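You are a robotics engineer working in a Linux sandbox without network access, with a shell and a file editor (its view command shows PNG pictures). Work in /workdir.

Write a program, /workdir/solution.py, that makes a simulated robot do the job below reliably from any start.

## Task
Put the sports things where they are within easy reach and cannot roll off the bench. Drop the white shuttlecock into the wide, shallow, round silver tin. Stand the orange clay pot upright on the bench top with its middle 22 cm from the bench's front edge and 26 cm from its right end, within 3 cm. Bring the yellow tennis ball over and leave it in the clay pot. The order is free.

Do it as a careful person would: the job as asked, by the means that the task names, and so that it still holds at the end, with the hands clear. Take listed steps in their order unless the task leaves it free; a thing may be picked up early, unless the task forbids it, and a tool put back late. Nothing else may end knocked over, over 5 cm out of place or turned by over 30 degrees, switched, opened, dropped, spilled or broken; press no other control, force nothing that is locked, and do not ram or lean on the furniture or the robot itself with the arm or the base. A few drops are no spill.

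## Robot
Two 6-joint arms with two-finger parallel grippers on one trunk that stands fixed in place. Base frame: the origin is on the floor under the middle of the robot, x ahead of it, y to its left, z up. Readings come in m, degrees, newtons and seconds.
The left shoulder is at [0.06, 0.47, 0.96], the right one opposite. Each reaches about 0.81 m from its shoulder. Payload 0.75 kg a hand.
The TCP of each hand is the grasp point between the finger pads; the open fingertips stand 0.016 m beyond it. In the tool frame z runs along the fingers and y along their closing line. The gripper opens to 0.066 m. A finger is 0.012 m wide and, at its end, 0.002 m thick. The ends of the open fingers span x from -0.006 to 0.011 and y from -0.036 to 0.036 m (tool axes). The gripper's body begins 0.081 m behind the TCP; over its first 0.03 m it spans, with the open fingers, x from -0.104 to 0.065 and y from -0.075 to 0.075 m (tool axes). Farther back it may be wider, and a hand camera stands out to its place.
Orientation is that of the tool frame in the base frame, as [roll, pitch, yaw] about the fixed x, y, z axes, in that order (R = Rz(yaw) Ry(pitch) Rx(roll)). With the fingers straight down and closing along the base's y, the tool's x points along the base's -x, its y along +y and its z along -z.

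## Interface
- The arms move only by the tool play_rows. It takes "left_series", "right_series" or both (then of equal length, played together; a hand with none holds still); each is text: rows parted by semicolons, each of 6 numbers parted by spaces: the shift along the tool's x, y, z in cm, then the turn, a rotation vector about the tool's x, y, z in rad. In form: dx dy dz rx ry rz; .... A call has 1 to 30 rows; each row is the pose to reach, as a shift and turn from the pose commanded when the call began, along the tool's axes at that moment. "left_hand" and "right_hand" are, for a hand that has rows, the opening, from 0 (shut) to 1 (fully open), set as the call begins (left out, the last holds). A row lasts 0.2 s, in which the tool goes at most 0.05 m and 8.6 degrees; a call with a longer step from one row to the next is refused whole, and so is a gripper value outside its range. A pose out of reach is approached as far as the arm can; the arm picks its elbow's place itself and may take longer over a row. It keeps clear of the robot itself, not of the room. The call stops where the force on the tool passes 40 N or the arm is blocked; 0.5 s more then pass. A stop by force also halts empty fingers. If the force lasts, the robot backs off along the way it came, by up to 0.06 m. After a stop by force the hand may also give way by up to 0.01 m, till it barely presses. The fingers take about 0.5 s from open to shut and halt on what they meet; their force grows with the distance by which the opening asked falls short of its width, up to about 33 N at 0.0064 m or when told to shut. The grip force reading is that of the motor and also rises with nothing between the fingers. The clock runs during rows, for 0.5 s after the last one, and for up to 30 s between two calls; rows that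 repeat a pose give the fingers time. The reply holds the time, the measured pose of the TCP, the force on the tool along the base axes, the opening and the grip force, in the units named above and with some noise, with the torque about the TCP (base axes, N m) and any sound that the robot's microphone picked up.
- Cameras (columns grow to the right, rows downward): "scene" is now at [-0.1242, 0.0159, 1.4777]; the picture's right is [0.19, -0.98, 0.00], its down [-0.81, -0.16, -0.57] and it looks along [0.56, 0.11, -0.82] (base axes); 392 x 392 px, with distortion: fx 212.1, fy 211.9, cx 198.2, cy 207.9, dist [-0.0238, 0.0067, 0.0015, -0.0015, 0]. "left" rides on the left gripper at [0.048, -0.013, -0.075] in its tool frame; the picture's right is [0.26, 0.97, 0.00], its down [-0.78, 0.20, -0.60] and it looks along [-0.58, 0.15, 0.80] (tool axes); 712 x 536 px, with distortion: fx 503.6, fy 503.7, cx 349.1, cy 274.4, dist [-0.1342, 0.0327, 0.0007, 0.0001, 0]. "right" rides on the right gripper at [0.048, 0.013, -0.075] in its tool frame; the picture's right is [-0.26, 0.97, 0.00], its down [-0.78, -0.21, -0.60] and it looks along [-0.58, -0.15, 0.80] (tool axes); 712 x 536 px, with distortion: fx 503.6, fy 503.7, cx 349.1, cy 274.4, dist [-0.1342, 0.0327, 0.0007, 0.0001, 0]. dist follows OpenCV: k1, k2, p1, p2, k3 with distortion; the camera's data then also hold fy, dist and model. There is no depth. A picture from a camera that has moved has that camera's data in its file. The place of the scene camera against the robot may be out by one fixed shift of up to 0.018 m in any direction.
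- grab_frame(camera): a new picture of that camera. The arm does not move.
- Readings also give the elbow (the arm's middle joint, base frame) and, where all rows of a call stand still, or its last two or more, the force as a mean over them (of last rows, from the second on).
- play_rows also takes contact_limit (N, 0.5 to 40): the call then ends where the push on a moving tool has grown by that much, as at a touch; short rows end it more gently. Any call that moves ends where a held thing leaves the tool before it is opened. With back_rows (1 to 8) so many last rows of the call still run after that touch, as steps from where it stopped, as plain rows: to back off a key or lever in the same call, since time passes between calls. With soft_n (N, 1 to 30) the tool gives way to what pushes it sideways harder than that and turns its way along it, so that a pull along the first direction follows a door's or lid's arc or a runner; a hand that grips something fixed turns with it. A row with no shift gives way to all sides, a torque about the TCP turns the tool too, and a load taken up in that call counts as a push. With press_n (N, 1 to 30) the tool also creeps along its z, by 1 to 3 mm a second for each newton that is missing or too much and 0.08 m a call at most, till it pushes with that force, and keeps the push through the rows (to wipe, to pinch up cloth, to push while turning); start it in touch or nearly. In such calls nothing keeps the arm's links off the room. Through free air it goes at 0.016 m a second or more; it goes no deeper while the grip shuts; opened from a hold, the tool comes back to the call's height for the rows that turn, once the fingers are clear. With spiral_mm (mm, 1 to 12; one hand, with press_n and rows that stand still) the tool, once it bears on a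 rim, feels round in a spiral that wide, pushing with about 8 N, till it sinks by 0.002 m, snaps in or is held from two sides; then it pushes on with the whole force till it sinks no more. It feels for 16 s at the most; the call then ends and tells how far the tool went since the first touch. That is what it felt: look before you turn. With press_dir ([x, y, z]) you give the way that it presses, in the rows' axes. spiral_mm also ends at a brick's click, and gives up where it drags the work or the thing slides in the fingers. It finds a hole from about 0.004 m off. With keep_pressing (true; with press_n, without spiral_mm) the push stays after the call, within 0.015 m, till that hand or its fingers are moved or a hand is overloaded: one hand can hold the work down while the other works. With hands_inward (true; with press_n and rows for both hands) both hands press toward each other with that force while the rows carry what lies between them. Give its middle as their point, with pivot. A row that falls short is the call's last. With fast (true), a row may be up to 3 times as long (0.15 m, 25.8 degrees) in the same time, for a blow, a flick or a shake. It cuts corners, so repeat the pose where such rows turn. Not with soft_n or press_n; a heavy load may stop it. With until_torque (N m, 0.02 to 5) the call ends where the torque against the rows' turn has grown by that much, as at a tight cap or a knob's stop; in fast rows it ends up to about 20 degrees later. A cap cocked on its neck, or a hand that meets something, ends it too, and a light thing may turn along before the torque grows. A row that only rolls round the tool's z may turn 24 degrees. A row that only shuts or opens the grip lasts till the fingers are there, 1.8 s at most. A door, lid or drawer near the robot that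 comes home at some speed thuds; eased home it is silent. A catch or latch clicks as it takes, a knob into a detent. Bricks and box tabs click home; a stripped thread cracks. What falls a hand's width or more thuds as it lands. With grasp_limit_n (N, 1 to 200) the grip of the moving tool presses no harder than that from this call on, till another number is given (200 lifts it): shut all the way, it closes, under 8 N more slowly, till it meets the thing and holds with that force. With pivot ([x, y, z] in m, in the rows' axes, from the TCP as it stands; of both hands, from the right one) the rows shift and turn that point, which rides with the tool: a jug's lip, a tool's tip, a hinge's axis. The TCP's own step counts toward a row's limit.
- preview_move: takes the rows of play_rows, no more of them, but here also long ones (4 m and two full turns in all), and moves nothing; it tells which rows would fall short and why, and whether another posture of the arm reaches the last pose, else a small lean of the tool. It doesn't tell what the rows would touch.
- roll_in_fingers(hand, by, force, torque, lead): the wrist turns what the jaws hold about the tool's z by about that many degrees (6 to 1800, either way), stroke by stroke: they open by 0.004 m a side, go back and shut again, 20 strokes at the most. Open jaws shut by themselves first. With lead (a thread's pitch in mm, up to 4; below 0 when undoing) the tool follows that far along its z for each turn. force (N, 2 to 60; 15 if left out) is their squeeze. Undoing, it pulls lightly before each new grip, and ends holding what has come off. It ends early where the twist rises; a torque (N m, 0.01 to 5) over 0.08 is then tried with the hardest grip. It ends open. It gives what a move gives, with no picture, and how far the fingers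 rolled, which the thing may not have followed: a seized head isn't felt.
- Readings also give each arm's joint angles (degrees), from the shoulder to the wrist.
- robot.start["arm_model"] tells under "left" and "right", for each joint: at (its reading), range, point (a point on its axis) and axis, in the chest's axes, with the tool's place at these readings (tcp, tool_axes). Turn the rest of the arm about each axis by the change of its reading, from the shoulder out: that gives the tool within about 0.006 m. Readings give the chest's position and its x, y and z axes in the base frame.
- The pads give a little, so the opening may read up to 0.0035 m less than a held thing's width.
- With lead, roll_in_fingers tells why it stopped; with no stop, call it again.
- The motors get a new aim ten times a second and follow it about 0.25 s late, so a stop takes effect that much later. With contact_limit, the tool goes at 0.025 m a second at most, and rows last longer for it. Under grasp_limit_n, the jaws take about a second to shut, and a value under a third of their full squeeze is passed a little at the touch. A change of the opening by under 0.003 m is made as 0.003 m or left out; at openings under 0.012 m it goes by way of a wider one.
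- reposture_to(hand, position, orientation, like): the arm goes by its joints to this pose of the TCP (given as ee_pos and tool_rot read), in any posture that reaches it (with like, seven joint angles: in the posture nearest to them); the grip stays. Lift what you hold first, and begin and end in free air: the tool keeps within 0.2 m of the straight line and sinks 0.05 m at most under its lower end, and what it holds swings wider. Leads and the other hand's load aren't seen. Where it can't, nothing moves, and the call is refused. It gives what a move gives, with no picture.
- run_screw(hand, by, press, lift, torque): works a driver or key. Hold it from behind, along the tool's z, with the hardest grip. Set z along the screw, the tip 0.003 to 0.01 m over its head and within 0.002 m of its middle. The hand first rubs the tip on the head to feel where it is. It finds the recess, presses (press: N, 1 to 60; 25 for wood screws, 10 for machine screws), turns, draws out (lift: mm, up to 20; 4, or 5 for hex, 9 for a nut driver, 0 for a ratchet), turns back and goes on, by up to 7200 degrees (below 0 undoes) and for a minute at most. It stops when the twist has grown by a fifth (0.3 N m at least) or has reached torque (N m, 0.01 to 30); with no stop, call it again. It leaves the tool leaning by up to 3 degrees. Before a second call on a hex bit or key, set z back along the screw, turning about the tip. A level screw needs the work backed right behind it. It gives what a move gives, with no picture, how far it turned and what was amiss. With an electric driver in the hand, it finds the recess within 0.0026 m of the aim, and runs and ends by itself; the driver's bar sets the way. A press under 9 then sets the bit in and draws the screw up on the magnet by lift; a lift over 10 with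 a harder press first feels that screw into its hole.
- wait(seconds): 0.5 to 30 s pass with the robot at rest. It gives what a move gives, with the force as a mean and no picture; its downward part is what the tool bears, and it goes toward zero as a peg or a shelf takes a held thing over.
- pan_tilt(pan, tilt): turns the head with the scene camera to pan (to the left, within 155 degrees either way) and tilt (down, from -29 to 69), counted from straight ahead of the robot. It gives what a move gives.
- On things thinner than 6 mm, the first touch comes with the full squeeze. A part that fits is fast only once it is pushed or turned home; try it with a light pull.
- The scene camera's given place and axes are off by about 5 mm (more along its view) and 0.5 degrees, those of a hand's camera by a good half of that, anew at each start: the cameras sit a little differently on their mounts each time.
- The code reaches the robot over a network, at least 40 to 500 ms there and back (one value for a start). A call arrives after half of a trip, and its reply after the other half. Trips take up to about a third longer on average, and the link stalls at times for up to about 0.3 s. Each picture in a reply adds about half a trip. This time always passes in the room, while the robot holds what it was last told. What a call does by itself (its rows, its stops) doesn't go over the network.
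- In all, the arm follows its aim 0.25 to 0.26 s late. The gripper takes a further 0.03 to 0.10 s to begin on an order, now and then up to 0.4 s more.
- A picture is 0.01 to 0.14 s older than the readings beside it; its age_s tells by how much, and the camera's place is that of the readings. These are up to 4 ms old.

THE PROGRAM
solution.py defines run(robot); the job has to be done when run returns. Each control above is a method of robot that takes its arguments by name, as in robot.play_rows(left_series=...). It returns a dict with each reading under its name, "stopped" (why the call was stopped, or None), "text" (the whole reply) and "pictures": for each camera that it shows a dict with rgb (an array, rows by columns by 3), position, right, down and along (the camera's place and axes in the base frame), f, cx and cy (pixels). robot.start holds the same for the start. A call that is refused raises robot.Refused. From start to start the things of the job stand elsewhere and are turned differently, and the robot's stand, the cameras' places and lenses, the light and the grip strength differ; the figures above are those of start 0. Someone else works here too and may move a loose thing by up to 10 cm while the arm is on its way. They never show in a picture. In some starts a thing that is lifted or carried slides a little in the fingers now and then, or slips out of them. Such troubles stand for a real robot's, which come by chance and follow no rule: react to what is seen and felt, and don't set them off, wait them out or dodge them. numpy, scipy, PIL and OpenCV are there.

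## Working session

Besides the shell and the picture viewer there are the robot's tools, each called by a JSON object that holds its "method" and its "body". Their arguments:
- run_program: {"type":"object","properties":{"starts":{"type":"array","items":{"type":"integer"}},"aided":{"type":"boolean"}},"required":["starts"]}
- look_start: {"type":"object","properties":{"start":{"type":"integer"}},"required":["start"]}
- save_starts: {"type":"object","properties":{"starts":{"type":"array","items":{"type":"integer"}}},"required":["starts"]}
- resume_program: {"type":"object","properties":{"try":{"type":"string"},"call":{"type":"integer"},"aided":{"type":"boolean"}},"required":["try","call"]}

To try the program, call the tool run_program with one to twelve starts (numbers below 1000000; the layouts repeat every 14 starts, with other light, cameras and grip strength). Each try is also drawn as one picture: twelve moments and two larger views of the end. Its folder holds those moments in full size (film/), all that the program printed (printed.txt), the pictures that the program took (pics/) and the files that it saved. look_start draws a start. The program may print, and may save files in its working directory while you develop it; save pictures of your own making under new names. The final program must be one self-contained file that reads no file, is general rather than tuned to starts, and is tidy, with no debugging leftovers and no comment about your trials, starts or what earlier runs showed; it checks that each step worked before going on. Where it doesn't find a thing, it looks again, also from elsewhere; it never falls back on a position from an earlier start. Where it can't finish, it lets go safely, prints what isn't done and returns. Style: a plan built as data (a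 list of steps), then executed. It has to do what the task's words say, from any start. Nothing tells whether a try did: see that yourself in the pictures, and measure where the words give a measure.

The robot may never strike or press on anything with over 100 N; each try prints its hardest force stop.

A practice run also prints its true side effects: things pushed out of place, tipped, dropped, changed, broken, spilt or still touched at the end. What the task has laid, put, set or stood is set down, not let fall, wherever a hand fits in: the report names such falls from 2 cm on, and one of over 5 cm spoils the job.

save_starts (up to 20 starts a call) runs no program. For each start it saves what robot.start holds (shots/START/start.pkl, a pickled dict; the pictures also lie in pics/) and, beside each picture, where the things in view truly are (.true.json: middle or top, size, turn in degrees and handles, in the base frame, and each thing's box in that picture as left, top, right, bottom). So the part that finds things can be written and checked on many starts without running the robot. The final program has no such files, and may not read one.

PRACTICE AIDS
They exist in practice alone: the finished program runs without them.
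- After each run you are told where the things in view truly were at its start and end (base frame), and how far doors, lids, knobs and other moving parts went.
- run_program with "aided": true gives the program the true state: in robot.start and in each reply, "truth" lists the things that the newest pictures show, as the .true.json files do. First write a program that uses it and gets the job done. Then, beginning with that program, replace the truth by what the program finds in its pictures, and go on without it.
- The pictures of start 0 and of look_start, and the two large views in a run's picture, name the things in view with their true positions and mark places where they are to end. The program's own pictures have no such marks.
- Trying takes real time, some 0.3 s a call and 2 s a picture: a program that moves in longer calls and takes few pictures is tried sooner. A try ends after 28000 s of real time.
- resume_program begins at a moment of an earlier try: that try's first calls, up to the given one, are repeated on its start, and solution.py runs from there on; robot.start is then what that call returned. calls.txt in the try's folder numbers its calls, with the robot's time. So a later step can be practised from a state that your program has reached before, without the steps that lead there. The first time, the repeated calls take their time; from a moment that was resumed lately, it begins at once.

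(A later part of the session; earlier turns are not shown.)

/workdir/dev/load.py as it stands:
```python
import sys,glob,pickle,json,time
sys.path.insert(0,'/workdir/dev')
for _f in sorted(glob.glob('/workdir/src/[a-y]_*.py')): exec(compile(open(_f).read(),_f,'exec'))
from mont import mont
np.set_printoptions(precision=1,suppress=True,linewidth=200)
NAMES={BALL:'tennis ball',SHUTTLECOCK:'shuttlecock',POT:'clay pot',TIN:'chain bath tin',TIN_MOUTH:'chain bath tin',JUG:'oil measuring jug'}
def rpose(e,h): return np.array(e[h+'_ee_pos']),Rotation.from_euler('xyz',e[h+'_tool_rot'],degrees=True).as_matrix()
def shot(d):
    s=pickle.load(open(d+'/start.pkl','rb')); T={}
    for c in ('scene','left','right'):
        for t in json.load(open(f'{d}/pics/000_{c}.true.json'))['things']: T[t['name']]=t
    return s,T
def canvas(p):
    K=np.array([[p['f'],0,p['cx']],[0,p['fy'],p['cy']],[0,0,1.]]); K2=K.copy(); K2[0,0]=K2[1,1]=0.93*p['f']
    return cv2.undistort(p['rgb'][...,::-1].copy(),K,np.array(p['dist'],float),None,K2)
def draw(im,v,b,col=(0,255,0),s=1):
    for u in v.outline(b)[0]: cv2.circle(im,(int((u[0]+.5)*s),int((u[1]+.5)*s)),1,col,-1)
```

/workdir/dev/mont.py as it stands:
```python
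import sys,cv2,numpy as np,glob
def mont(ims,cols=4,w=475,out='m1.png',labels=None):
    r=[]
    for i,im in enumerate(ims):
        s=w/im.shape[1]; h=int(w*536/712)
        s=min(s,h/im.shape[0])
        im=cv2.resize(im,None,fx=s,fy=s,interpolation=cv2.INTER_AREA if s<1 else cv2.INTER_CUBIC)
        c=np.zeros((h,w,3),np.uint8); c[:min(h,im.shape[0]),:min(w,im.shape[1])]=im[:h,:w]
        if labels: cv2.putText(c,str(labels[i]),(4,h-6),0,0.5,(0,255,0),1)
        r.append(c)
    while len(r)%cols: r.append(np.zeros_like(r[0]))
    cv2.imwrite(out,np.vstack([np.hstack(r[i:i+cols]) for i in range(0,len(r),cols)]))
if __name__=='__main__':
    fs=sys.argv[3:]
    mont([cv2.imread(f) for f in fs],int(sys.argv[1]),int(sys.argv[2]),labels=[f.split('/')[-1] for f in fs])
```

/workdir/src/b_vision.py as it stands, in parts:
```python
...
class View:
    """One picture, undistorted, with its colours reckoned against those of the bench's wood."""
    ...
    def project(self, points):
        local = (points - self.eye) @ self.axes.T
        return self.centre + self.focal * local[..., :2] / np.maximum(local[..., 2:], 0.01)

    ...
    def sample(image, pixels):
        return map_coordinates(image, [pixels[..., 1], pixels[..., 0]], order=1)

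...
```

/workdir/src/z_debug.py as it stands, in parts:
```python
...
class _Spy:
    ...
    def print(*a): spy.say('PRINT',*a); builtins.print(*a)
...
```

View /workdir/m2.png

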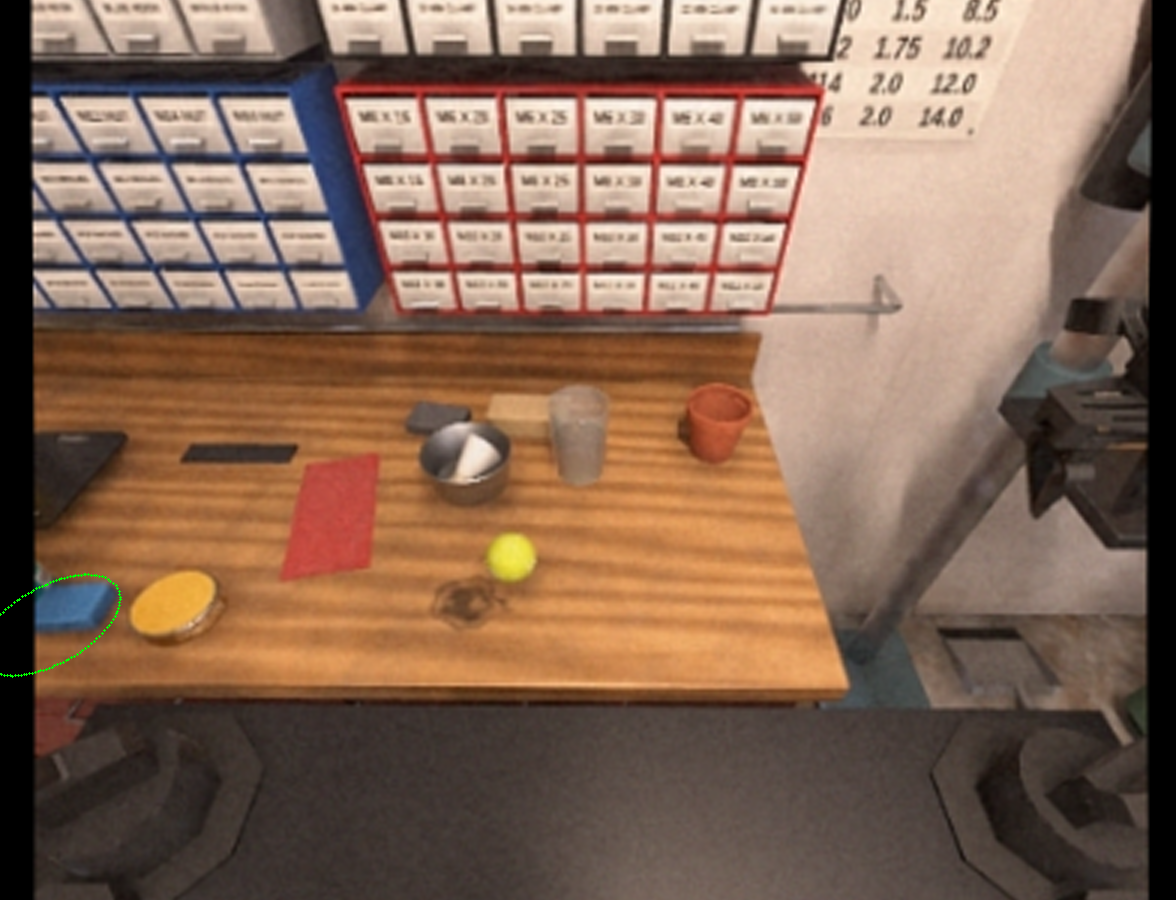

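View /workdir/m1.png

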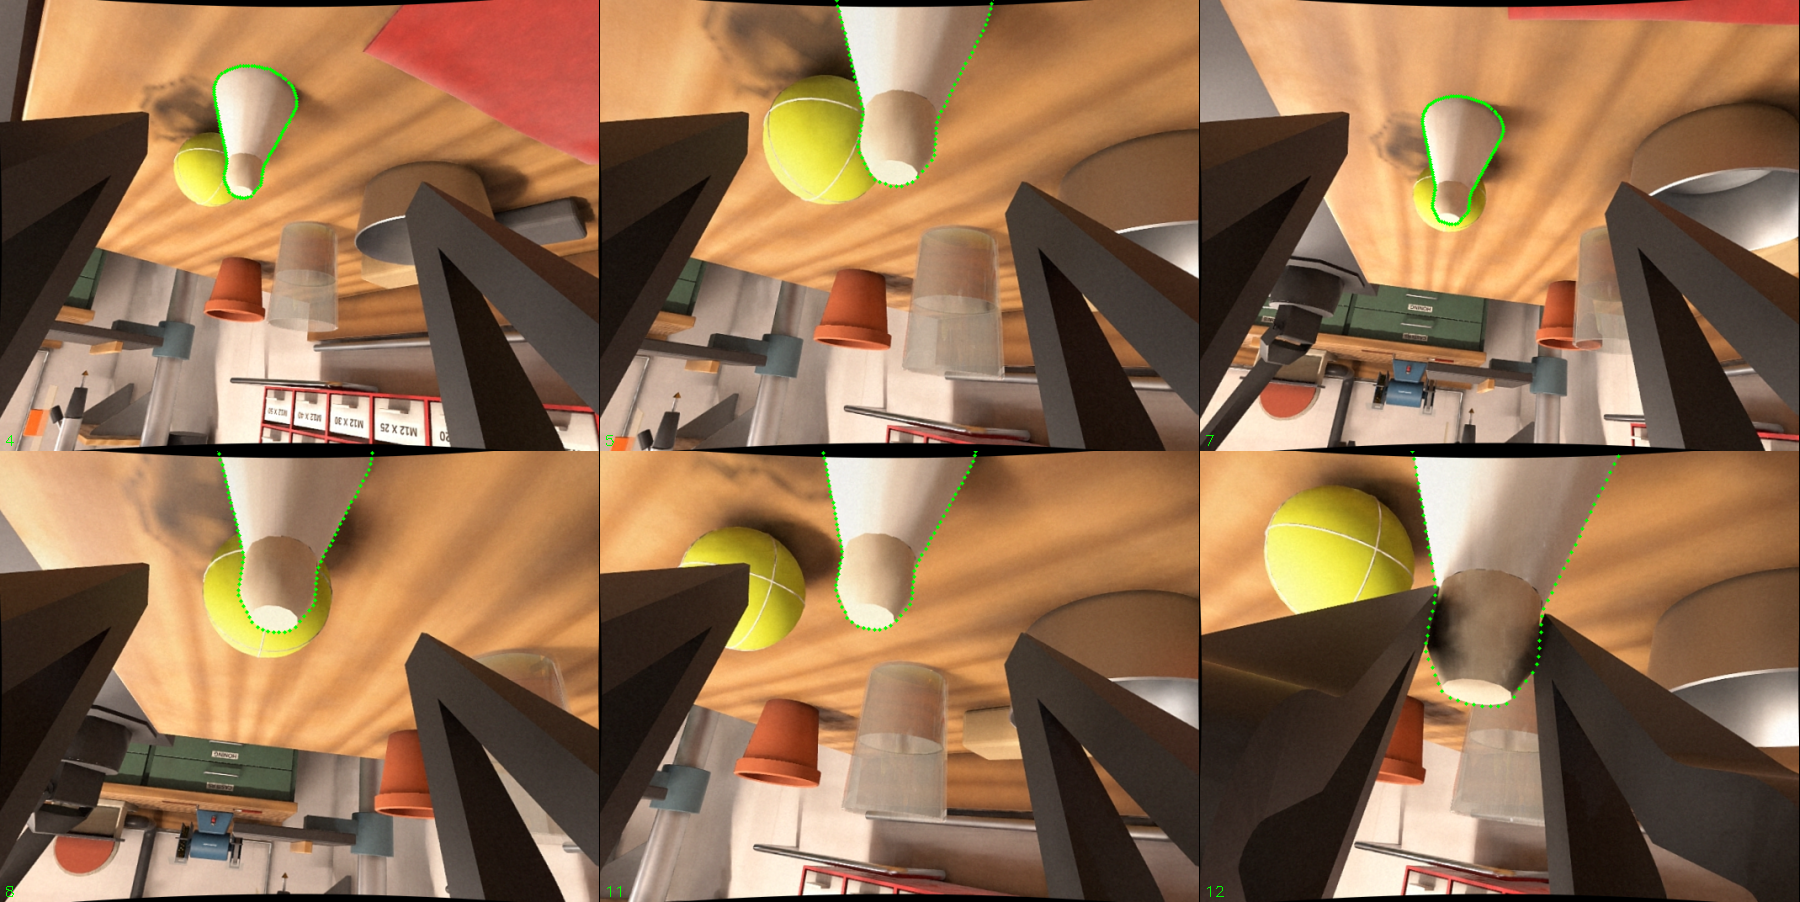

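```bash
cd /workdir && cat > dev/t11.py <<'E'
exec(open('/workdir/dev/load.py').read())
# zoomed fingertips with tool-frame grid
def tipcrop(pic,pos,rot,side):
    v=View(pic); im=canvas(pic); c=v.project(pos+rot@[0,side*0.034,0.016]).astype(int)
    x0,y0=c-60; crop=cv2.resize(cv2.copyMakeBorder(im,100,100,100,100,0)[y0+100:y0+220,x0+100:x0+220],None,fx=4,fy=4,interpolation=cv2.INTER_CUBIC)
    for x in (-0.006,0,0.006,0.011):
        for y in (0.033,0.036):
            u=(v.project(pos+rot@[x,side*y,0.016])-[x0,y0]+.5)*4; cv2.circle(crop,tuple(u.astype(int)),3,(0,255,0) if y==0.033 else (255,0,255),-1)
    return crop
ims=[]
for i in (0,1,2,3):
    s,T=shot(f'shots/{i}')
    for h in ('left','right'):
        pos,rot=rpose(s,h)
        for side in (-1,1): ims.append(tipcrop(s['pictures'][h],pos,rot,side))
log,_=pickle.load(open('runs/010_start1010/log.pkl','rb'))
for k in (4,5):
    pos,rot=rpose(log[k][0],'left')
    for side in (-1,1): ims.append(tipcrop(log[k][2],pos,rot,side))
mont(ims,4,360,out='m1.png')
E
python3 dev/t11.py
```

```text
(no output)
```

View /workdir/m1.png

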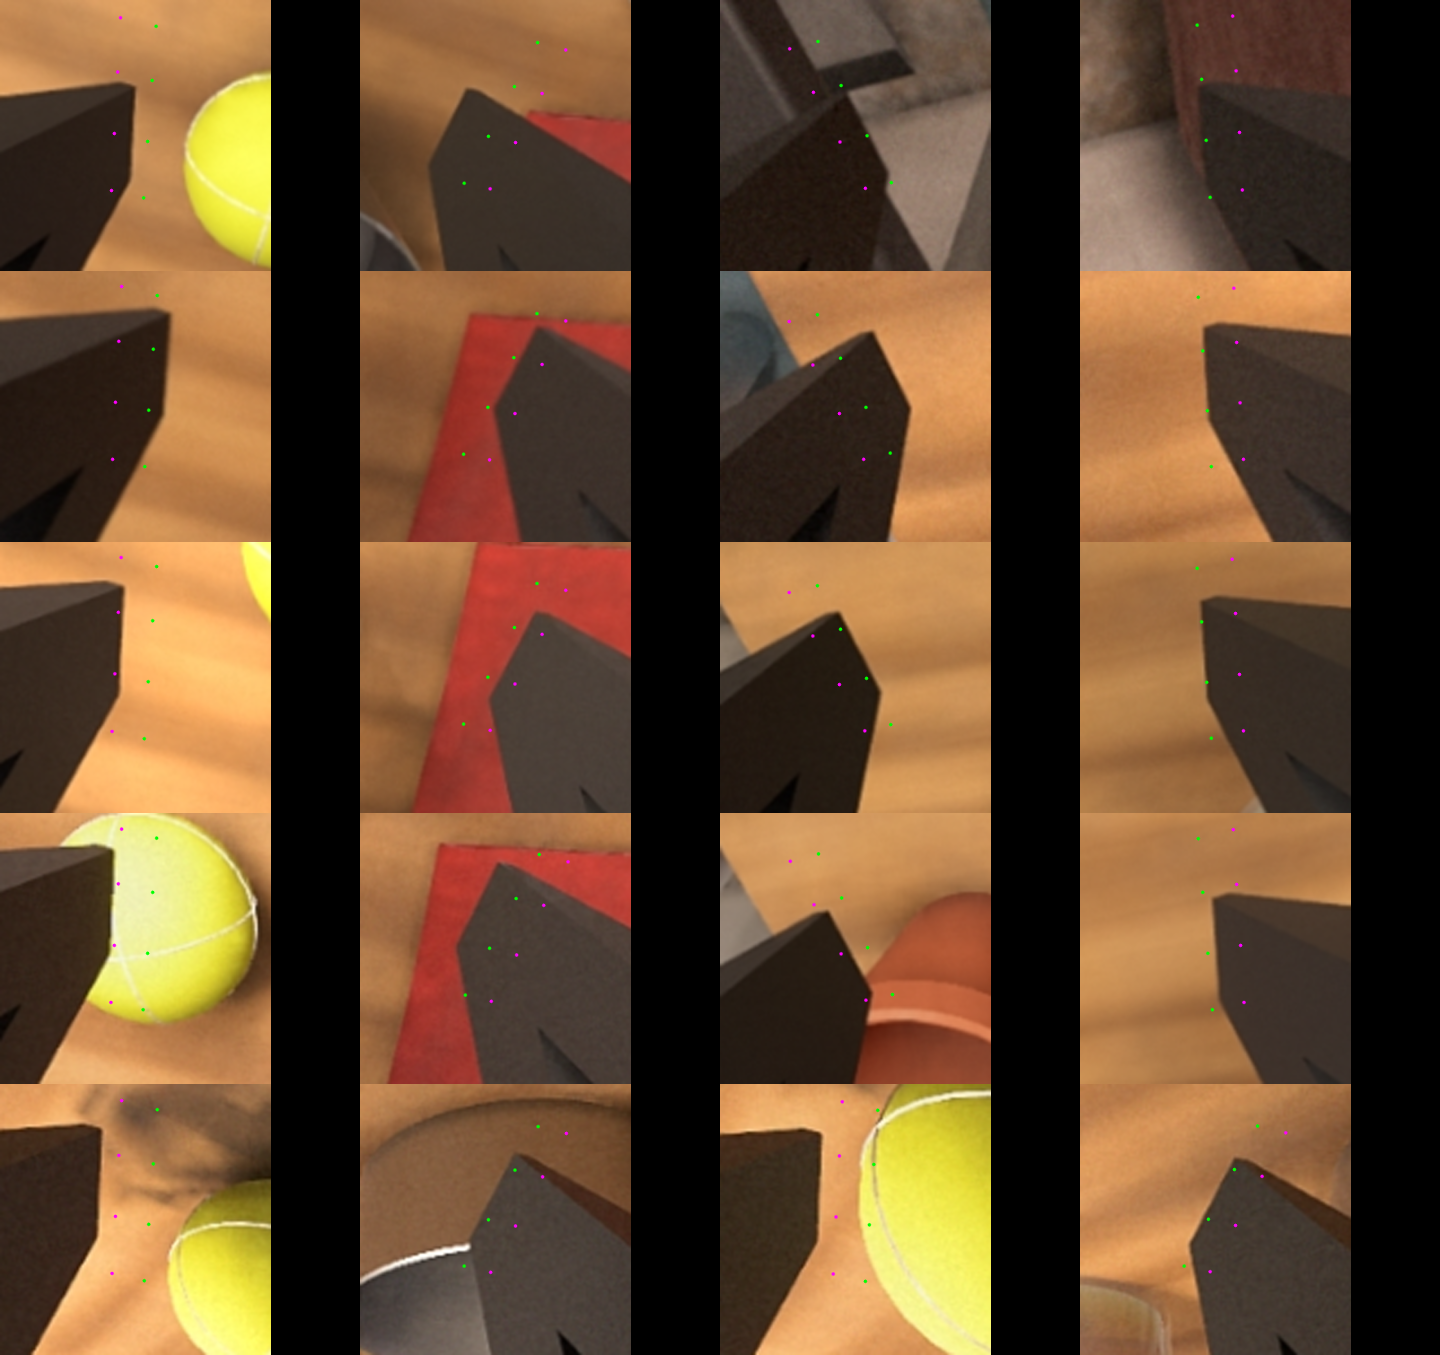

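```bash
cd /workdir && cat > dev/t12.py <<'E'
exec(open('/workdir/dev/load.py').read())
def tip_outline(margin,sx=0.33,sy=0.33,hw=0.006,th=0.002,yi=0.033,L=0.014):
    back=np.linspace(0.001,L,8); half=hw+sx*back
    end=np.c_[np.linspace(-0.0045,0.0045,16),np.full(16,yi-margin),np.full(16,0.016)]
    upper=np.c_[half+margin,yi+th+sy*back,0.016-back]
    lower=np.c_[-half-margin,np.full(8,yi),0.016-back]
    one=np.vstack([end,upper,lower]); return np.vstack([one,one*[1,-1,1]])
def cam_offset(view,pos,rot,**k):
    bright=np.exp(view.light); off=np.zeros(3)
    for step,n,margin in ((0.001,9,0.0008),(0.00025,7,0.0003)):
        trials=off+step*np.mgrid[-n:n+1,-n:n+1,-n:n+1].reshape(3,-1).T
        o,i=(view.sample(bright,view.project(pos+(tip_outline(m,**k)-trials[:,None])@rot.T)) for m in (margin,-margin))
        best=np.argmax((o-i).mean(axis=1)); off=trials[best]
    return off,(o-i)[best].mean(),(o[best]>1.3*i[best]).mean()
if __name__=='__main__':
    data=[]
    for run in sorted(glob.glob('runs/0[01][089]_*')):
        log,_=pickle.load(open(run+'/log.pkl','rb'))
        for k,(e,cam,pic,_) in enumerate(log):
            if cam!='scene' and e[cam+'_gripper_width']>0.065: data.append((run[-4:],cam,k,View(pic),*rpose(e,cam)))
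    pickle.dump(0,open('/tmp/x','wb'))
    sub=data[::9]
    for kw in [{},dict(sx=0.25),dict(sx=0.4),dict(sx=0.47),dict(sy=0.2),dict(sy=0.45),dict(hw=0.005),dict(hw=0.0055),dict(hw=0.0065),dict(th=0.001),dict(th=0.003)]:
        r=[cam_offset(*d[3:],**kw) for d in sub]
        print(kw,'%.4f %.3f'%(np.mean([x[1] for x in r]),np.mean([x[2] for x in r])),np.mean([x[0] for x in r],axis=0)*1000,flush=True)
E
time python3 dev/t12.py
```

```text
bash:  3471 Killed                     python3 dev/t12.py

real	0m53.919s
user	0m6.901s
sys	0m20.431s
```

```bash
cd /workdir && free -m | head -2 && python3 - <<'E'
s=open('dev/t12.py').read()
s=s.replace("""        for k,(e,cam,pic,_) in enumerate(log):
            if cam!='scene' and e[cam+'_gripper_width']>0.065: data.append((run[-4:],cam,k,View(pic),*rpose(e,cam)))
    pickle.dump(0,open('/tmp/x','wb'))
    sub=data[::9]""","""        done=set()
        for k,(e,cam,pic,_) in enumerate(log):
            if cam!='scene' and e[cam+'_gripper_width']>0.065 and cam not in done:
                v=View(pic); v.colours=v.contrasts=None; data.append((run[-4:],cam,k,v,*rpose(e,cam))); done.add(cam)
    sub=data""")
open('dev/t12.py','w').write(s)
E
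time python3 dev/t12.py
```

```text
               total        used        free      shared  buff/cache   available
Mem:            3984         236        3850          13          44        3748
{} 0.2995 0.577 [-2.   0.2  0. ]
{'sx': 0.25} 0.3640 0.676 [-2.4  0.2 -0.1]
{'sx': 0.4} 0.2710 0.513 [-1.9  0.2  0.1]
{'sx': 0.47} 0.2599 0.489 [-1.6  0.4 -0.3]
{'sy': 0.2} 0.3294 0.630 [-2.2  0.2 -0. ]
{'sy': 0.45} 0.2808 0.536 [-2.1  0.2  0.1]
{'hw': 0.005} 0.3243 0.610 [-2.9  0.2 -0.2]
{'hw': 0.0055} 0.3119 0.601 [-2.4  0.2 -0.2]
{'hw': 0.0065} 0.2863 0.553 [-1.5  0.3  0.1]
{'th': 0.001} 0.3061 0.590 [-2.3  0.1 -0.1]
{'th': 0.003} 0.2917 0.562 [-1.8  0.2  0.1]
real	1m20.953s
user	1m15.275s
sys	0m5.330s
```

```bash
cd /workdir && cat > dev/t13.py <<'E'
__name__='x'
exec(open('/workdir/dev/t12.py').read())
from scipy.optimize import minimize
data=[]
for run in sorted(glob.glob('runs/0[01][089]_*')):
    log,_=pickle.load(open(run+'/log.pkl','rb')); done=set()
    for k,(e,cam,pic,_) in enumerate(log):
        if cam!='scene' and e[cam+'_gripper_width']>0.065 and cam not in done:
            v=View(pic); v.colours=v.contrasts=None; v.bright=np.exp(v.light); data.append((run[-4:],cam,k,v,*rpose(e,cam))); done.add(cam)
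def outl(m,p):
    su,sl,sy,hw,th=p; back=np.linspace(0.001,0.014,8)
    end=np.c_[np.linspace(-0.004,0.004,16),np.full(16,0.033-m),np.full(16,0.016)]
    upper=np.c_[hw+su*back+m,0.033+th+sy*back,0.016-back]
    lower=np.c_[-hw-sl*back-m,np.full(8,0.033),0.016-back]
    one=np.vstack([end,upper,lower]); return np.vstack([one,one*[1,-1,1]])
def sc(d,off,p,m=0.0003):
    v,pos,rot=d[3:]
    o,i=(v.sample(v.bright,v.project(pos+(outl(mm,p)-off)@rot.T)) for mm in (m,-m)); return o-i
offs=[cam_offset(*d[3:],sx=0.2,sy=0.2,hw=0.0055)[0] for d in data]
p=np.array([0.2,0.2,0.2,0.0055,0.002]); S=np.array([0.1,0.1,0.1,0.001,0.001])
for it in range(5):
    m=0.0006 if it<2 else 0.0003
    r=minimize(lambda x:-np.mean([sc(d,o,p+x*S,m).mean() for d,o in zip(data,offs)]),np.zeros(5),method='Nelder-Mead',options=dict(initial_simplex=np.vstack([np.zeros(5),0.5*np.eye(5)]),maxfev=200)); p=p+r.x*S
    offs=[o+0.001*minimize(lambda x:-sc(d,o+0.001*x,p,m).mean(),np.zeros(3),method='Nelder-Mead',options=dict(initial_simplex=np.vstack([np.zeros(3),0.5*np.eye(3)]),maxfev=80)).x for d,o in zip(data,offs)]
    print(np.round(p/S,2).tolist(),'%.3f'%-r.fun,np.mean(offs,0)*1000,np.std(offs,0)*1000,flush=True)
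print(np.round(np.mean([sc(d,o,p) for d,o in zip(data,offs)],0)*100).astype(int).reshape(2,-1))
for d,o in zip(data,offs): print(d[0],d[1][0],o*1000,end=' | ')
E
time python3 dev/t13.py
```

```text
[1.49, 1.99, 6.09, 5.0, 1.62] 0.585 [-3.6  0.2 -0.2] [2.4 2.1 2.7]
[1.37, 1.73, 6.44, 5.11, 1.21] 0.606 [-3.6  0.2 -0.2] [2.4 2.1 2.7]
[1.73, 1.86, 5.24, 5.03, 1.46] 0.428 [-3.6  0.2 -0.4] [2.4 2.1 2.7]
[1.75, 2.02, 5.15, 4.94, 1.76] 0.441 [-3.6  0.2 -0.4] [2.4 2.1 2.7]
[1.75, 2.03, 5.15, 4.94, 1.77] 0.442 [-3.6  0.2 -0.4] [2.4 2.1 2.7]
[[41 42 42 43 44 44 45 46 47 48 50 51 52 52 52 51 43 43 43 44 43 44 45 45 20 20 19 18 15 11 10  9]
 [50 50 50 50 50 51 52 54 55 57 58 59 60 60 60 60 57 59 61 62 64 68 72 73 29 31 29 28 25 24 22 21]]
t196 l [-6.7  2.1  1.5] | t196 r [-4.  -1.6  2.6] | t197 l [-2.7  0.9 -0.7] | t197 r [-4.1  0.1  1.7] | t198 l [-3.8 -1.2 -1.7] | t198 r [-3.   1.9 -2.2] | t200 l [-0.6 -0.6 -6.7] | t200 r [-2.1  2.4 -0.9] | t201 l [-3.2 -1.6 -3.8] | t201 r [-0.6 -2.6 -4.1] | t202 l [-4.4 -4.5 -2. ] | t202 r [-4.3 -2.1  3.7] | t203 l [-6.   2.6  0.5] | t203 r [-2.7 -3.   4.6] | t204 r [-4.4  0.4 -1.8] | t205 r [-3.1  0.4  1. ] | t206 l [-5.8  0.4 -0.9] | t206 r [-4.5 -0.3 -0.2] | t207 l [-5.5  0.1  3. ] | t207 r [ 2.3  1.2 -0.8] | t208 r [-7.5  0.9 -0.2] | t209 l [-5.9  0.4 -1. ] | t209 r [-4.  -3.3 -1.5] | t210 l [-3.6  1.7 -3.1] | t210 r [-3.3 -1.1  1.9] | 1002 l [-7.4  3.3  2.9] | 1002 r [-4.2 -0.3  3.6] | 1003 l [-1.6  0.6 -3.4] | 1003 r [ 0.2  2.3 -4.4] | 1004 l [ 1.7 -0.6 -2.3] | 1004 r [-4.1 -0.5  0. ] | 1005 l [-7.1  1.6  0.1] | 1005 r [-7.4  0.1  4.7] | 1006 l [-2.7  2.4 -0.3] | 1006 r [-3.9 -2.1 -0.3] | 1007 l [-2.7  4.  -0.8] | 1007 r [-5.3  2.1  1.3] | 1008 l [-5.7  2.  -0.8] | 1008 r [-2.4  4.  -2.5] | 1009 l [-3.6  1.2  4.4] | 1009 r [-0.9 -2.8 -2.2]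 | 1010 l [-5.1  3.   5.1] | 1010 r [-1.2  1.6  1.7] | 1011 l [-4.3  3.1 -4. ] | 1011 r [-8.9 -2.6 -0.3] | 1012 l [-2.4  0.4 -1.5] | 1012 r [-3.4  0.3 -1.3] | 1013 l [ 1.4 -1.9 -4.8] | 1013 r [ 0.3 -4.  -1.6] | 
real	0m21.193s
user	0m20.494s
sys	0m1.016s
```

```bash
cd /workdir && f() { grep -v -E "^(left_|right_|t: |$)" $1 | grep -v LYING | cut -c1-170; }; echo 1005; f runs/010_start1005/trace.txt | sed -n '26,47p;112,136p'; echo 1006; f runs/010_start1006/trace.txt | sed -n '126,150p'
```

```text
1005
    choice left tilt 30 yaw -31 0
  #5 t20 l n12 d [-81.2 -17.9 111. ] p [357.8 120.7 973.8] F [-9.7, 12.7, -1.9] w 0.0661 0.1 s411 
  PIC 2 left
    fit shuttlecock   sup 1.00 view 0.64 at [388.5 107.7 901.1] chg [ 4.3 -1.9 -1.2] lean [-0.2 -1.1] err [-4.5  2.7 -0.9]
  #6 t24 l n12 d [-5.9  4.8 48.1] p [385.4 108.  936.8] F [-10.0, 10.9, 0.3] w 0.0661 0.2 s420 
  #7 t28 l n6 d [0. 0. 0.] p [387.9 106.4 937.2] F [-4.1, 2.6, 2.7] w 0.028 13.2 s421 
  #8 t30 l n8 d [-14.1  -0.2 -24.2] p [386.9 107.8 946.2] F [-0.5, 0.3, -9.8] w 0.028 12.8 s430 
      TRUTH shuttlecock [0.391, 0.105, 0.911] tilt 1
  #9 t32 l n6 d [-10.4  -0.6 -16. ] p [388.8 108.  965.4] F [2.7, 1.1, -8.3] w 0.028 12.8 s432 
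      TRUTH shuttlecock [0.393, 0.104, 0.93] tilt 1
  PIC 3 left
    fit shuttlecock held  sup 0.88 view 0.49 at [391.8 106.4 929.7] chg [ 2.4 -3.2  0.4] lean [-0.6  0.9] err [-1.2  2.4 -1.3]
> put_into
  #10 t36 l n6 d [-30.1   0.  -51.9] p [ 388.1  109.3 1025.7] F [0.1, 1.1, -10.1] w 0.028 12.8 s459 
      TRUTH shuttlecock [0.393, 0.105, 0.99] tilt 1
  #11 t38 l n6 d [-41.2  36.3  24.1] p [ 446.   115.3 1044.7] F [-12.7, 12.4, -6.2] w 0.028 13.1 s491 
      TRUTH shuttlecock [0.451, 0.11, 1.01] tilt 2
  #12 t40 l n7 d [-33.6  44.4  42.9] p [ 512.5  120.7 1024.2] F [-17.1, 12.8, -6.4] w 0.028 12.7 s527 
      TRUTH shuttlecock [0.517, 0.116, 0.989] tilt 1
  #13 t41 l n2 d [ 0.1  2.1 -1.4] p [ 514.2  123.8 1025. ] F [4.7, -3.7, 3.9] w 0.0087 0.1 s528 stopped in row 2 (left hand): the held thing left the tool; the commanded 
      TRUTH shuttlecock [0.503, 0.112, 0.906] tilt 0
PRINT Setback: the shuttlecock slipped out of the fingers
  #26 t87 r n3 d [4.1 0.8 3.8] p [ 577.8 -350.8  983.6] F [9.8, 1.9, 5.4] w 0.0661 0.1 s528 
  #27 t89 r n3 d [-2.  1. -6.] p [ 577.5 -351.   986.7] F [-17.2, -5.0, -7.1] w 0.0661 0.0 s529 
  PIC 10 right
    fit clay pot   sup 1.00 view 0.26 at [ 564.3 -302.2  914.8] chg [ 0.1 -0.1 -0.8] lean [-0.  -0.3] err [-5.7 -0.2  7.8]
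  #28 t91 r n5 d [-1.6  1.  17.9] p [ 584.4 -348.1  978.5] F [2.8, 0.5, 6.5] w 0.0661 0.1 s528 
  #29 t93 r n3 d [3.7 0.4 8. ] p [ 582.4 -348.5  969.5] F [5.0, 1.1, 5.9] w 0.0661 0.1 s525 
  #30 t95 r n6 d [0. 0. 0.] p [ 582.2 -347.5  967.9] F [-6.5, -2.3, 2.9] w 0.0045 33.1 s525 
  #31 t98 r n8 d [ -7.2   0.1 -27. ] p [ 580.3 -346.8  986.7] F [-19.8, -5.3, -10.0] w 0.0045 33.0 s535 
      TRUTH clay pot [0.568, -0.301, 0.927] tilt 1
  #32 t99 r n4 d [-3.8 -1.2 -8.6] p [ 582.2 -346.6  992. ] F [-15.4, -3.6, -10.0] w 0.0045 32.7 s537 
      TRUTH clay pot [0.57, -0.301, 0.931] tilt 0
  PIC 11 right
    fit clay pot held  sup 0.46 view 0.19 at [ 563.7 -300.7  939.2] chg [-0.   0.8  0.4] lean [0.4 0.1] err [-6.3  0.3  8.2]
> put_down
  #33 t102 r n6 d [21.9 55.5 -6.6] p [ 547.3 -302.7  982.5] F [24.7, 7.7, 1.2] w 0.0045 32.6 s516 
      TRUTH clay pot [0.529, -0.261, 0.921] tilt 1
  #34 t104 r n6 d [15.2 57.4 -8.7] p [ 507.7 -258.9  987.6] F [20.8, 9.2, 2.1] w 0.0045 33.1 s498 
      TRUTH clay pot [0.491, -0.228, 0.913] tilt 11
  #35 t106 r n6 d [ 7.8 59.1 -6.9] p [ 466.8 -212.3  993.4] F [19.0, 11.1, 0.3] w 0.0045 33.2 s487 
      TRUTH clay pot [0.448, -0.185, 0.919] tilt 12
  #36 t108 r n5 d [ 0.2 52.9 -3.4] p [ 446.2 -183.9 1000.6] F [-2.5, -1.0, -1.0] w 0.0 25.7 s487 stopped in row 4 (right hand): the held thing left the tool; the commande
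      TRUTH clay pot [0.434, -0.171, 0.907] tilt 0
PRINT Setback: the clay pot slipped out of the fingers
> let_go tilt 16
  #37 t110 r n6 d [0. 0. 0.] p [ 447.2 -184.9 1000.5] F [-6.0, -4.0, -3.7] w 0.0658 0.1 s487 
1006
  #33 t86 r n10 d [-86.3 -50.4  73.3] p [ 474.6 -252.9 1003.7] F [-14.0, -7.6, -5.1] w 0.0659 0.1 s465 
  #34 t86 r n2 d [-3.8 -2.2 -5.6] p [ 477.5 -253.5 1008.4] F [-13.6, -6.4, -7.1] w 0.0659 0.0 s468 
  PIC 10 right
    fit clay pot   sup 1.00 view 0.23 at [ 461.9 -195.6  907.9] chg [-0.2  8.6 -0.1] lean [-0.1 -0.5] err [ 2.9 -0.6  0.9]
  #35 t89 r n8 d [-4.9  7.1 29.8] p [ 488.1 -239.9  986.9] F [-5.2, -2.8, 1.8] w 0.0659 0.0 s468 
  #36 t90 r n3 d [3.4 1.9 4. ] p [ 487.2 -237.9  985.7] F [3.9, 0.6, 6.8] w 0.0659 0.1 s468 
  #37 t91 r n2 d [ 3.3 -0.3  2.7] p [ 485.  -239.4  980.9] F [1.1, 1.2, 5.0] w 0.0659 0.0 s465 
  PIC 11 right
    fit clay pot   sup 1.00 view 0.23 at [ 461.3 -194.6  908.1] chg [-0.6  1.   0.1] lean [-0.2 -0.1] err [2.3 0.4 1.1]
  #38 t93 r n6 d [-1.   0.9 19. ] p [ 491.2 -235.4  963. ] F [0.6, -0.4, 5.5] w 0.0659 0.1 s464 
  #39 t96 r n6 d [0. 0. 0.] p [ 491.1 -235.   962.5] F [5.4, 2.0, 9.3] w 0.0046 32.9 s464 
  #40 t98 r n8 d [ -9.6  -0.  -26.3] p [ 488.  -236.4  973.6] F [-8.6, -3.8, -9.6] w 0.0046 32.4 s473 
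      TRUTH clay pot [0.458, -0.199, 0.917] tilt 2
  #41 t99 r n5 d [ -8.4  -0.6 -15.1] p [ 491.7 -234.2  981.3] F [0.1, -0.1, -11.3] w 0.0046 33.2 s477 
      TRUTH clay pot [0.463, -0.196, 0.925] tilt 2
  #42 t101 r n4 d [-2.1 -0.3 -9. ] p [ 492.  -234.   992.6] F [9.1, 5.2, -6.0] w 0.0046 32.9 s477 
      TRUTH clay pot [0.464, -0.195, 0.936] tilt 2
  PIC 12 right
    fit clay pot held  sup 0.70 view 0.15 at [ 463.1 -200.3  931.9] chg [ 0.8 -6.9 -6.3] lean [-9.1  0.8] err [-0.9 -5.3 -4.1]
> put_down
  #43 t103 r n6 d [-18.8  56.4   7.8] p [ 475.8 -178.3 1012.2] F [-2.9, -0.6, -0.4] w 0.0 24.5 s492 stopped in row 6 (right hand): the held thing left the tool; the comma
      TRUTH clay pot [0.499, -0.21, 0.907] tilt 0
PRINT Setback: the clay pot slipped out of the fingers
> let_go tilt 23
  #44 t105 r n6 d [0. 0. 0.] p [ 476.3 -178.7 1011.8] F [-1.0, -0.6, -1.3] w 0.0655 0.2 s491 
```

```bash
cd /workdir && cat dev/grips.py; for t in shuttlecock "clay pot" "tennis ball"; do echo "## $t"; python3 dev/grips.py "$t" 010; done 2>&1 | cut -c1-200
```

```text
import sys,re,glob
import numpy as np
def vec(s): return np.array([float(x) for x in re.findall(r'-?\d+\.?\d*',s)])
for d in sorted(sum((glob.glob(f'/workdir/runs/{a}*') for a in sys.argv[2:]),[])):
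    L=open(d+'/trace.txt').read().split('\n'); key=sys.argv[1]; choice='';fit=None
    for i,l in enumerate(L):
        if 'choice' in l: choice=l.strip()[7:]
        if l.startswith('    fit') and 'held' not in l and 'err' in l and float(re.search(r'sup (\S+)',l)[1])>.55: fit=l
        if l.startswith('> pick_up'): pick=True; moved=[]
        if 'TRUTH '+key in l and 'pick' in dir() and pick: moved.append(l.split(key)[1])
        m=re.match(r'  #(\d+) t\d+ . n6 d \[0. 0. 0.\] p (\[.*?\]) F (\[.*?\]) w (\S+) (\S+)',l)
        if m and pick and fit and key in fit:
            pick=False
            at=vec(re.search(r' at (\[.*?\])',fit)[1]); err=vec(re.search(r' err (\[.*?\])',fit)[1])
            nxt=[]
            for x in L[i+1:]:
                if x.startswith('> let_go') or x.startswith('PRINT'): break
                if 'TRUTH '+key in x: nxt.append(int(x.split()[-1]))
            print(d[-8:],choice,'| tcp-at',np.round(vec(m[2])-at,1),'err',err,'w',m[4],m[5],'tilts',nxt[:1]+nxt[1::max(1,len(nxt)//5)],'pre',len(moved))
## shuttlecock
tart1002 left tilt 25 yaw -53 0 | tcp-at [-2.4  2.4 31.8] err [-6.8  5.8  4.6] w 0.0257 12.7 tilts [7, 8, 7, 5, 6, 5] pre 0
tart1003 left tilt 30 yaw -36 0 | tcp-at [-2.3  3.1 34.3] err [ 1.5  3.5 -1.7] w 0.03 13.9 tilts [1, 1, 2, 4, 4, 4, 4, 4] pre 0
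tart1004 left tilt 25 yaw -42 0 | tcp-at [-2.5  1.4 33.4] err [ 6.5 -1.  -1.6] w 0.0277 13.0 tilts [2, 2, 3, 4, 4, 4, 105] pre 0
tart1004 left tilt 25 yaw 22 0 | tcp-at [-26.8  -9.8  -1. ] err [12.4 -2.5  6.7] w 0.0257 13.0 tilts [105, 105, 107, 110, 110, 110, 136] pre 0
tart1005 left tilt 30 yaw -31 0 | tcp-at [-0.6 -1.3 36.1] err [-4.5  2.7 -0.9] w 0.028 13.2 tilts [1, 1, 1, 2, 1, 0] pre 0
tart1006 left tilt 25 yaw -38 0 | tcp-at [ 0.4  1.2 36.6] err [-0.8  0.2 -3. ] w 0.0273 12.7 tilts [1, 1, 3, 3, 2, 2, 2] pre 0
tart1007 left tilt 15 yaw -51 0 | tcp-at [-3.3  1.4 32. ] err [-0.3  1.8  0.3] w 0.028 15.8 tilts [0, 1, 4, 3, 3, 2] pre 0
tart1008 left tilt 0 yaw -26 0 | tcp-at [-0.8 -1.2 32.7] err [-5.7  1.7  2.7] w 0.0258 14.5 tilts [0, 1, 2, 3, 4, 3] pre 0
tart1009 left tilt 20 yaw -52 0 | tcp-at [-1.3  2.9 31. ] err [-4.6  1.7  6.5] w 0.0248 15.2 tilts [1, 1, 3, 1, 1, 1, 1, 1] pre 0
tart1010 left tilt 30 yaw -40 0 | tcp-at [-18.5  15.4  73.5] err [-10.9  11.4  -0.1] w 0.066 0.1 tilts [0] pre 1
tart1010 left tilt 30 yaw -65 0 | tcp-at [ 1.4  2.6 37.1] err [-2.8 10.2  1. ] w 0.0 0.0 tilts [0] pre 0
tart1010 left tilt 30 yaw -96 0 | tcp-at [ 1.1  2.7 32.6] err [0.9 8.4 4.1] w 0.0245 15.3 tilts [0] pre 0
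tart1010 left tilt 30 yaw -52 0 | tcp-at [-2.4 -0.1 34.9] err [0.  8.7 0.2] w 0.0255 12.4 tilts [0, 2, 2, 0, 1, 0] pre 0
tart1011 left tilt 30 yaw -51 0 | tcp-at [-1.3  1.3 34.8] err [-3.9 -2.9 -4.8] w 0.0289 14.3 tilts [0, 0, 3, 2, 2, 2] pre 0
tart1012 left tilt 15 yaw -41 0 | tcp-at [-2.4  1.  32.1] err [-3.1 -0.5  3.9] w 0.0273 13.5 tilts [1, 0, 2, 0, 0, 0, 0] pre 0
tart1013 left tilt 25 yaw -47 0 | tcp-at [-1.5  1.9 34.9] err [ 4.2 -0.5 -2.3] w 0.0301 12.7 tilts [2, 0, 2, 0, 0, 0, 0, 0] pre 0
## clay pot
tart1002 right tilt 10 yaw 31 -1 | tcp-at [ 30.5 -41.   55.6] err [-4.3 -2.5  4.6] w 0.0056 32.8 tilts [1, 1, 1, 2, 1, 1] pre 0
tart1002 right tilt 45 yaw 61 0 | tcp-at [-2.7 -1.6 44. ] err [-2.2  0.1  5. ] w 0.066 0.0 tilts [] pre 0
tart1003 right tilt 35 yaw 24 -1 | tcp-at [ 17.3 -44.5  53.7] err [ 5.4 -4.1 -0.8] w 0.005 24.1 tilts [4, 3, 3, 4, 3, 3] pre 0
tart1003 right tilt 35 yaw 60 0 | tcp-at [-0.8  1.1 43.3] err [ 4.  -0.9 -2.1] w 0.0658 0.1 tilts [] pre 0
tart1004 right tilt 35 yaw 40 1 | tcp-at [-33.6  37.6  55.6] err [-1.3 -8.   1. ] w 0.0055 22.9 tilts [1, 1, 2, 2, 2, 1] pre 0
tart1004 right tilt 35 yaw 16 0 | tcp-at [ 1.3  4.7 46.3] err [ 2.8 -3.3  1.6] w 0.0659 0.1 tilts [] pre 0
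tart1005 right tilt 15 yaw 18 -1 | tcp-at [ 17.9 -45.3  53.1] err [-5.7 -0.2  7.8] w 0.0045 33.1 tilts [1, 0, 1, 11, 12, 0] pre 0
tart1005 right tilt 0 yaw 40 -1 | tcp-at [ 37.3 -34.   51.9] err [-4.7  2.6  7.5] w 0.0056 33.0 tilts [1, 1, 1, 2, 0] pre 0
tart1005 right tilt 35 yaw -8 0 | tcp-at [-0.3 -1.8 41.3] err [-5.6  6.2  8.1] w 0.0661 0.0 tilts [] pre 0
tart1006 right tilt 20 yaw 34 -1 | tcp-at [ 29.8 -40.4  54.4] err [2.3 0.4 1.1] w 0.0046 32.9 tilts [2, 2, 2, 0] pre 0
tart1006 right tilt 20 yaw 31 -1 | tcp-at [ 25.8 -41.6  54.4] err [1.3 0.  1.5] w 0.0046 33.1 tilts [2, 1, 1, 1, 3, 1, 2, 1, 1] pre 0
tart1006 right tilt 30 yaw 69 0 | tcp-at [ 0.5  2.4 48.1] err [ 0.1 -1.3  1.6] w 0.0659 0.1 tilts [] pre 0
tart1007 right tilt 35 yaw 27 -1 | tcp-at [ 23.  -43.4  55.9] err [-1.8  5.6  7. ] w 0.0055 33.0 tilts [2, 2, 2, 2, 2, 2] pre 0
tart1007 right tilt 30 yaw 38 0 | tcp-at [-0.1 -0.3 42.2] err [-2.5  9.6  3.7] w 0.066 0.0 tilts [] pre 0
tart1008 right tilt 35 yaw 34 -1 | tcp-at [ 27.8 -42.9  57. ] err [-0.4 -3.4  1.4] w 0.0053 29.0 tilts [2, 1, 2, 2, 2, 2] pre 0
tart1008 right tilt 40 yaw 31 0 | tcp-at [ 0.2  0.7 46.9] err [-0.6  0.6  1.5] w 0.066 0.1 tilts [] pre 0
tart1009 right tilt 30 yaw 33 -1 | tcp-at [ 26.9 -41.6  53.6] err [-0.4  4.  -1.3] w 0.006 32.2 tilts [1, 2, 2, 2, 2, 2] pre 0
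tart1009 right tilt 15 yaw 18 0 | tcp-at [ 1.5  1.1 42.1] err [ 3.3  3.8 -1.3] w 0.066 0.1 tilts [] pre 0
tart1010 right tilt 20 yaw 23 -1 | tcp-at [ 24.8 -44.7  54.5] err [ 2.6 -0.   6.1] w 0.006 32.6 tilts [0, 3, 3, 4, 3, 2] pre 0
tart1010 right tilt 5 yaw 74 0 | tcp-at [ 1.3  0.9 40. ] err [-1.8  2.5  5.3] w 0.066 0.0 tilts [] pre 0
tart1011 right tilt 0 yaw 19 -1 | tcp-at [ 22.  -44.4  52. ] err [-6.2  0.2  3.4] w 0.0054 21.7 tilts [0, 4, 5, 6, 6, 0] pre 0
tart1011 right tilt 10 yaw 57 0 | tcp-at [ 3.   0.5 39.8] err [-9.9 -3.4  3. ] w 0.0643 0.0 tilts [0] pre 0
tart1012 right tilt 25 yaw 35 -1 | tcp-at [ 28.4 -41.7  52.5] err [-1.3 -3.9  3.7] w 0.0057 21.0 tilts [0, 7, 8, 8, 8, 2] pre 0
tart1012 right tilt 30 yaw 33 0 | tcp-at [ 2.1  1.2 45.1] err [-1.2  0.4  2.6] w 0.0658 0.2 tilts [] pre 0
tart1013 right tilt 10 yaw 20 -1 | tcp-at [ 22.  -45.9  53.5] err [0.4 0.  1.1] w 0.0047 20.9 tilts [2, 2, 1, 1, 2, 2] pre 0
tart1013 right tilt 35 yaw -5 0 | tcp-at [-0.4  0.  41.9] err [2.2 4.7 0.8] w 0.066 0.0 tilts [] pre 0
## tennis ball
tart1002 right tilt 45 yaw 61 0 | tcp-at [-3.8 -6.7 -1.2] err [-2.7 -3.1  1. ] w 0.0584 19.9 tilts [12, 10, 26, 41, 49, 50, 50] pre 1
tart1003 right tilt 35 yaw 60 0 | tcp-at [-1.8 -3.9  6.7] err [ 7.8 -2.1 -3.8] w 0.0602 23.2 tilts [39, 38, 51, 59, 61, 60, 60] pre 4
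tart1004 right tilt 35 yaw 16 0 | tcp-at [-4.2 -1.2  5. ] err [ 3.7 -7.4 -4.6] w 0.0608 21.7 tilts [11, 11, 16, 23, 28, 27, 27] pre 2
tart1005 right tilt 35 yaw -8 0 | tcp-at [-5.1  1.   4.1] err [-14.   11.9   2.6] w 0.0599 20.4 tilts [4, 5, 12, 33, 41, 41, 42, 42] pre 1
tart1006 right tilt 30 yaw 69 0 | tcp-at [-1.3 -1.5  7. ] err [ 1.3 -1.6 -0.2] w 0.0603 20.9 tilts [12, 10, 14, 24, 25, 25] pre 1
tart1007 right tilt 30 yaw 38 0 | tcp-at [-3.9 -0.9  5.5] err [-9.2 12.   6. ] w 0.0592 20.9 tilts [16, 22, 35, 38, 37, 38] pre 2
tart1008 right tilt 40 yaw 31 0 | tcp-at [-3.7  0.6  5.1] err [ 2.8 -2.6 -0.9] w 0.0607 21.5 tilts [12, 11, 21, 36, 36, 36] pre 1
tart1009 right tilt 15 yaw 18 0 | tcp-at [-2.2  0.   5.7] err [ 4.4  3.  -0.6] w 0.0596 21.9 tilts [39, 40, 40, 41, 41, 41] pre 7
tart1010 right tilt 5 yaw 74 0 | tcp-at [-1.8 -0.6  4.8] err [-3.6  2.   4.4] w 0.0609 20.1 tilts [102, 103, 102, 99, 99, 99, 99] pre 1
tart1011 right tilt 10 yaw 57 0 | tcp-at [ 0.5 -0.5  7.5] err [-6.1 -6.7  2. ] w 0.0602 20.8 tilts [1, 1, 4, 7, 10, 9, 9, 10] pre 0
tart1012 right tilt 30 yaw 33 0 | tcp-at [-2.6 -1.7  7.5] err [ 0.7 -2.  -1.4] w 0.061 19.4 tilts [12, 12, 10, 28, 29, 28] pre 1
tart1013 right tilt 35 yaw -5 0 | tcp-at [-2.7  1.1  7.1] err [1.3 5.2 3.2] w 0.0605 20.1 tilts [22, 22, 28, 48, 55, 55, 55, 55] pre 4
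```

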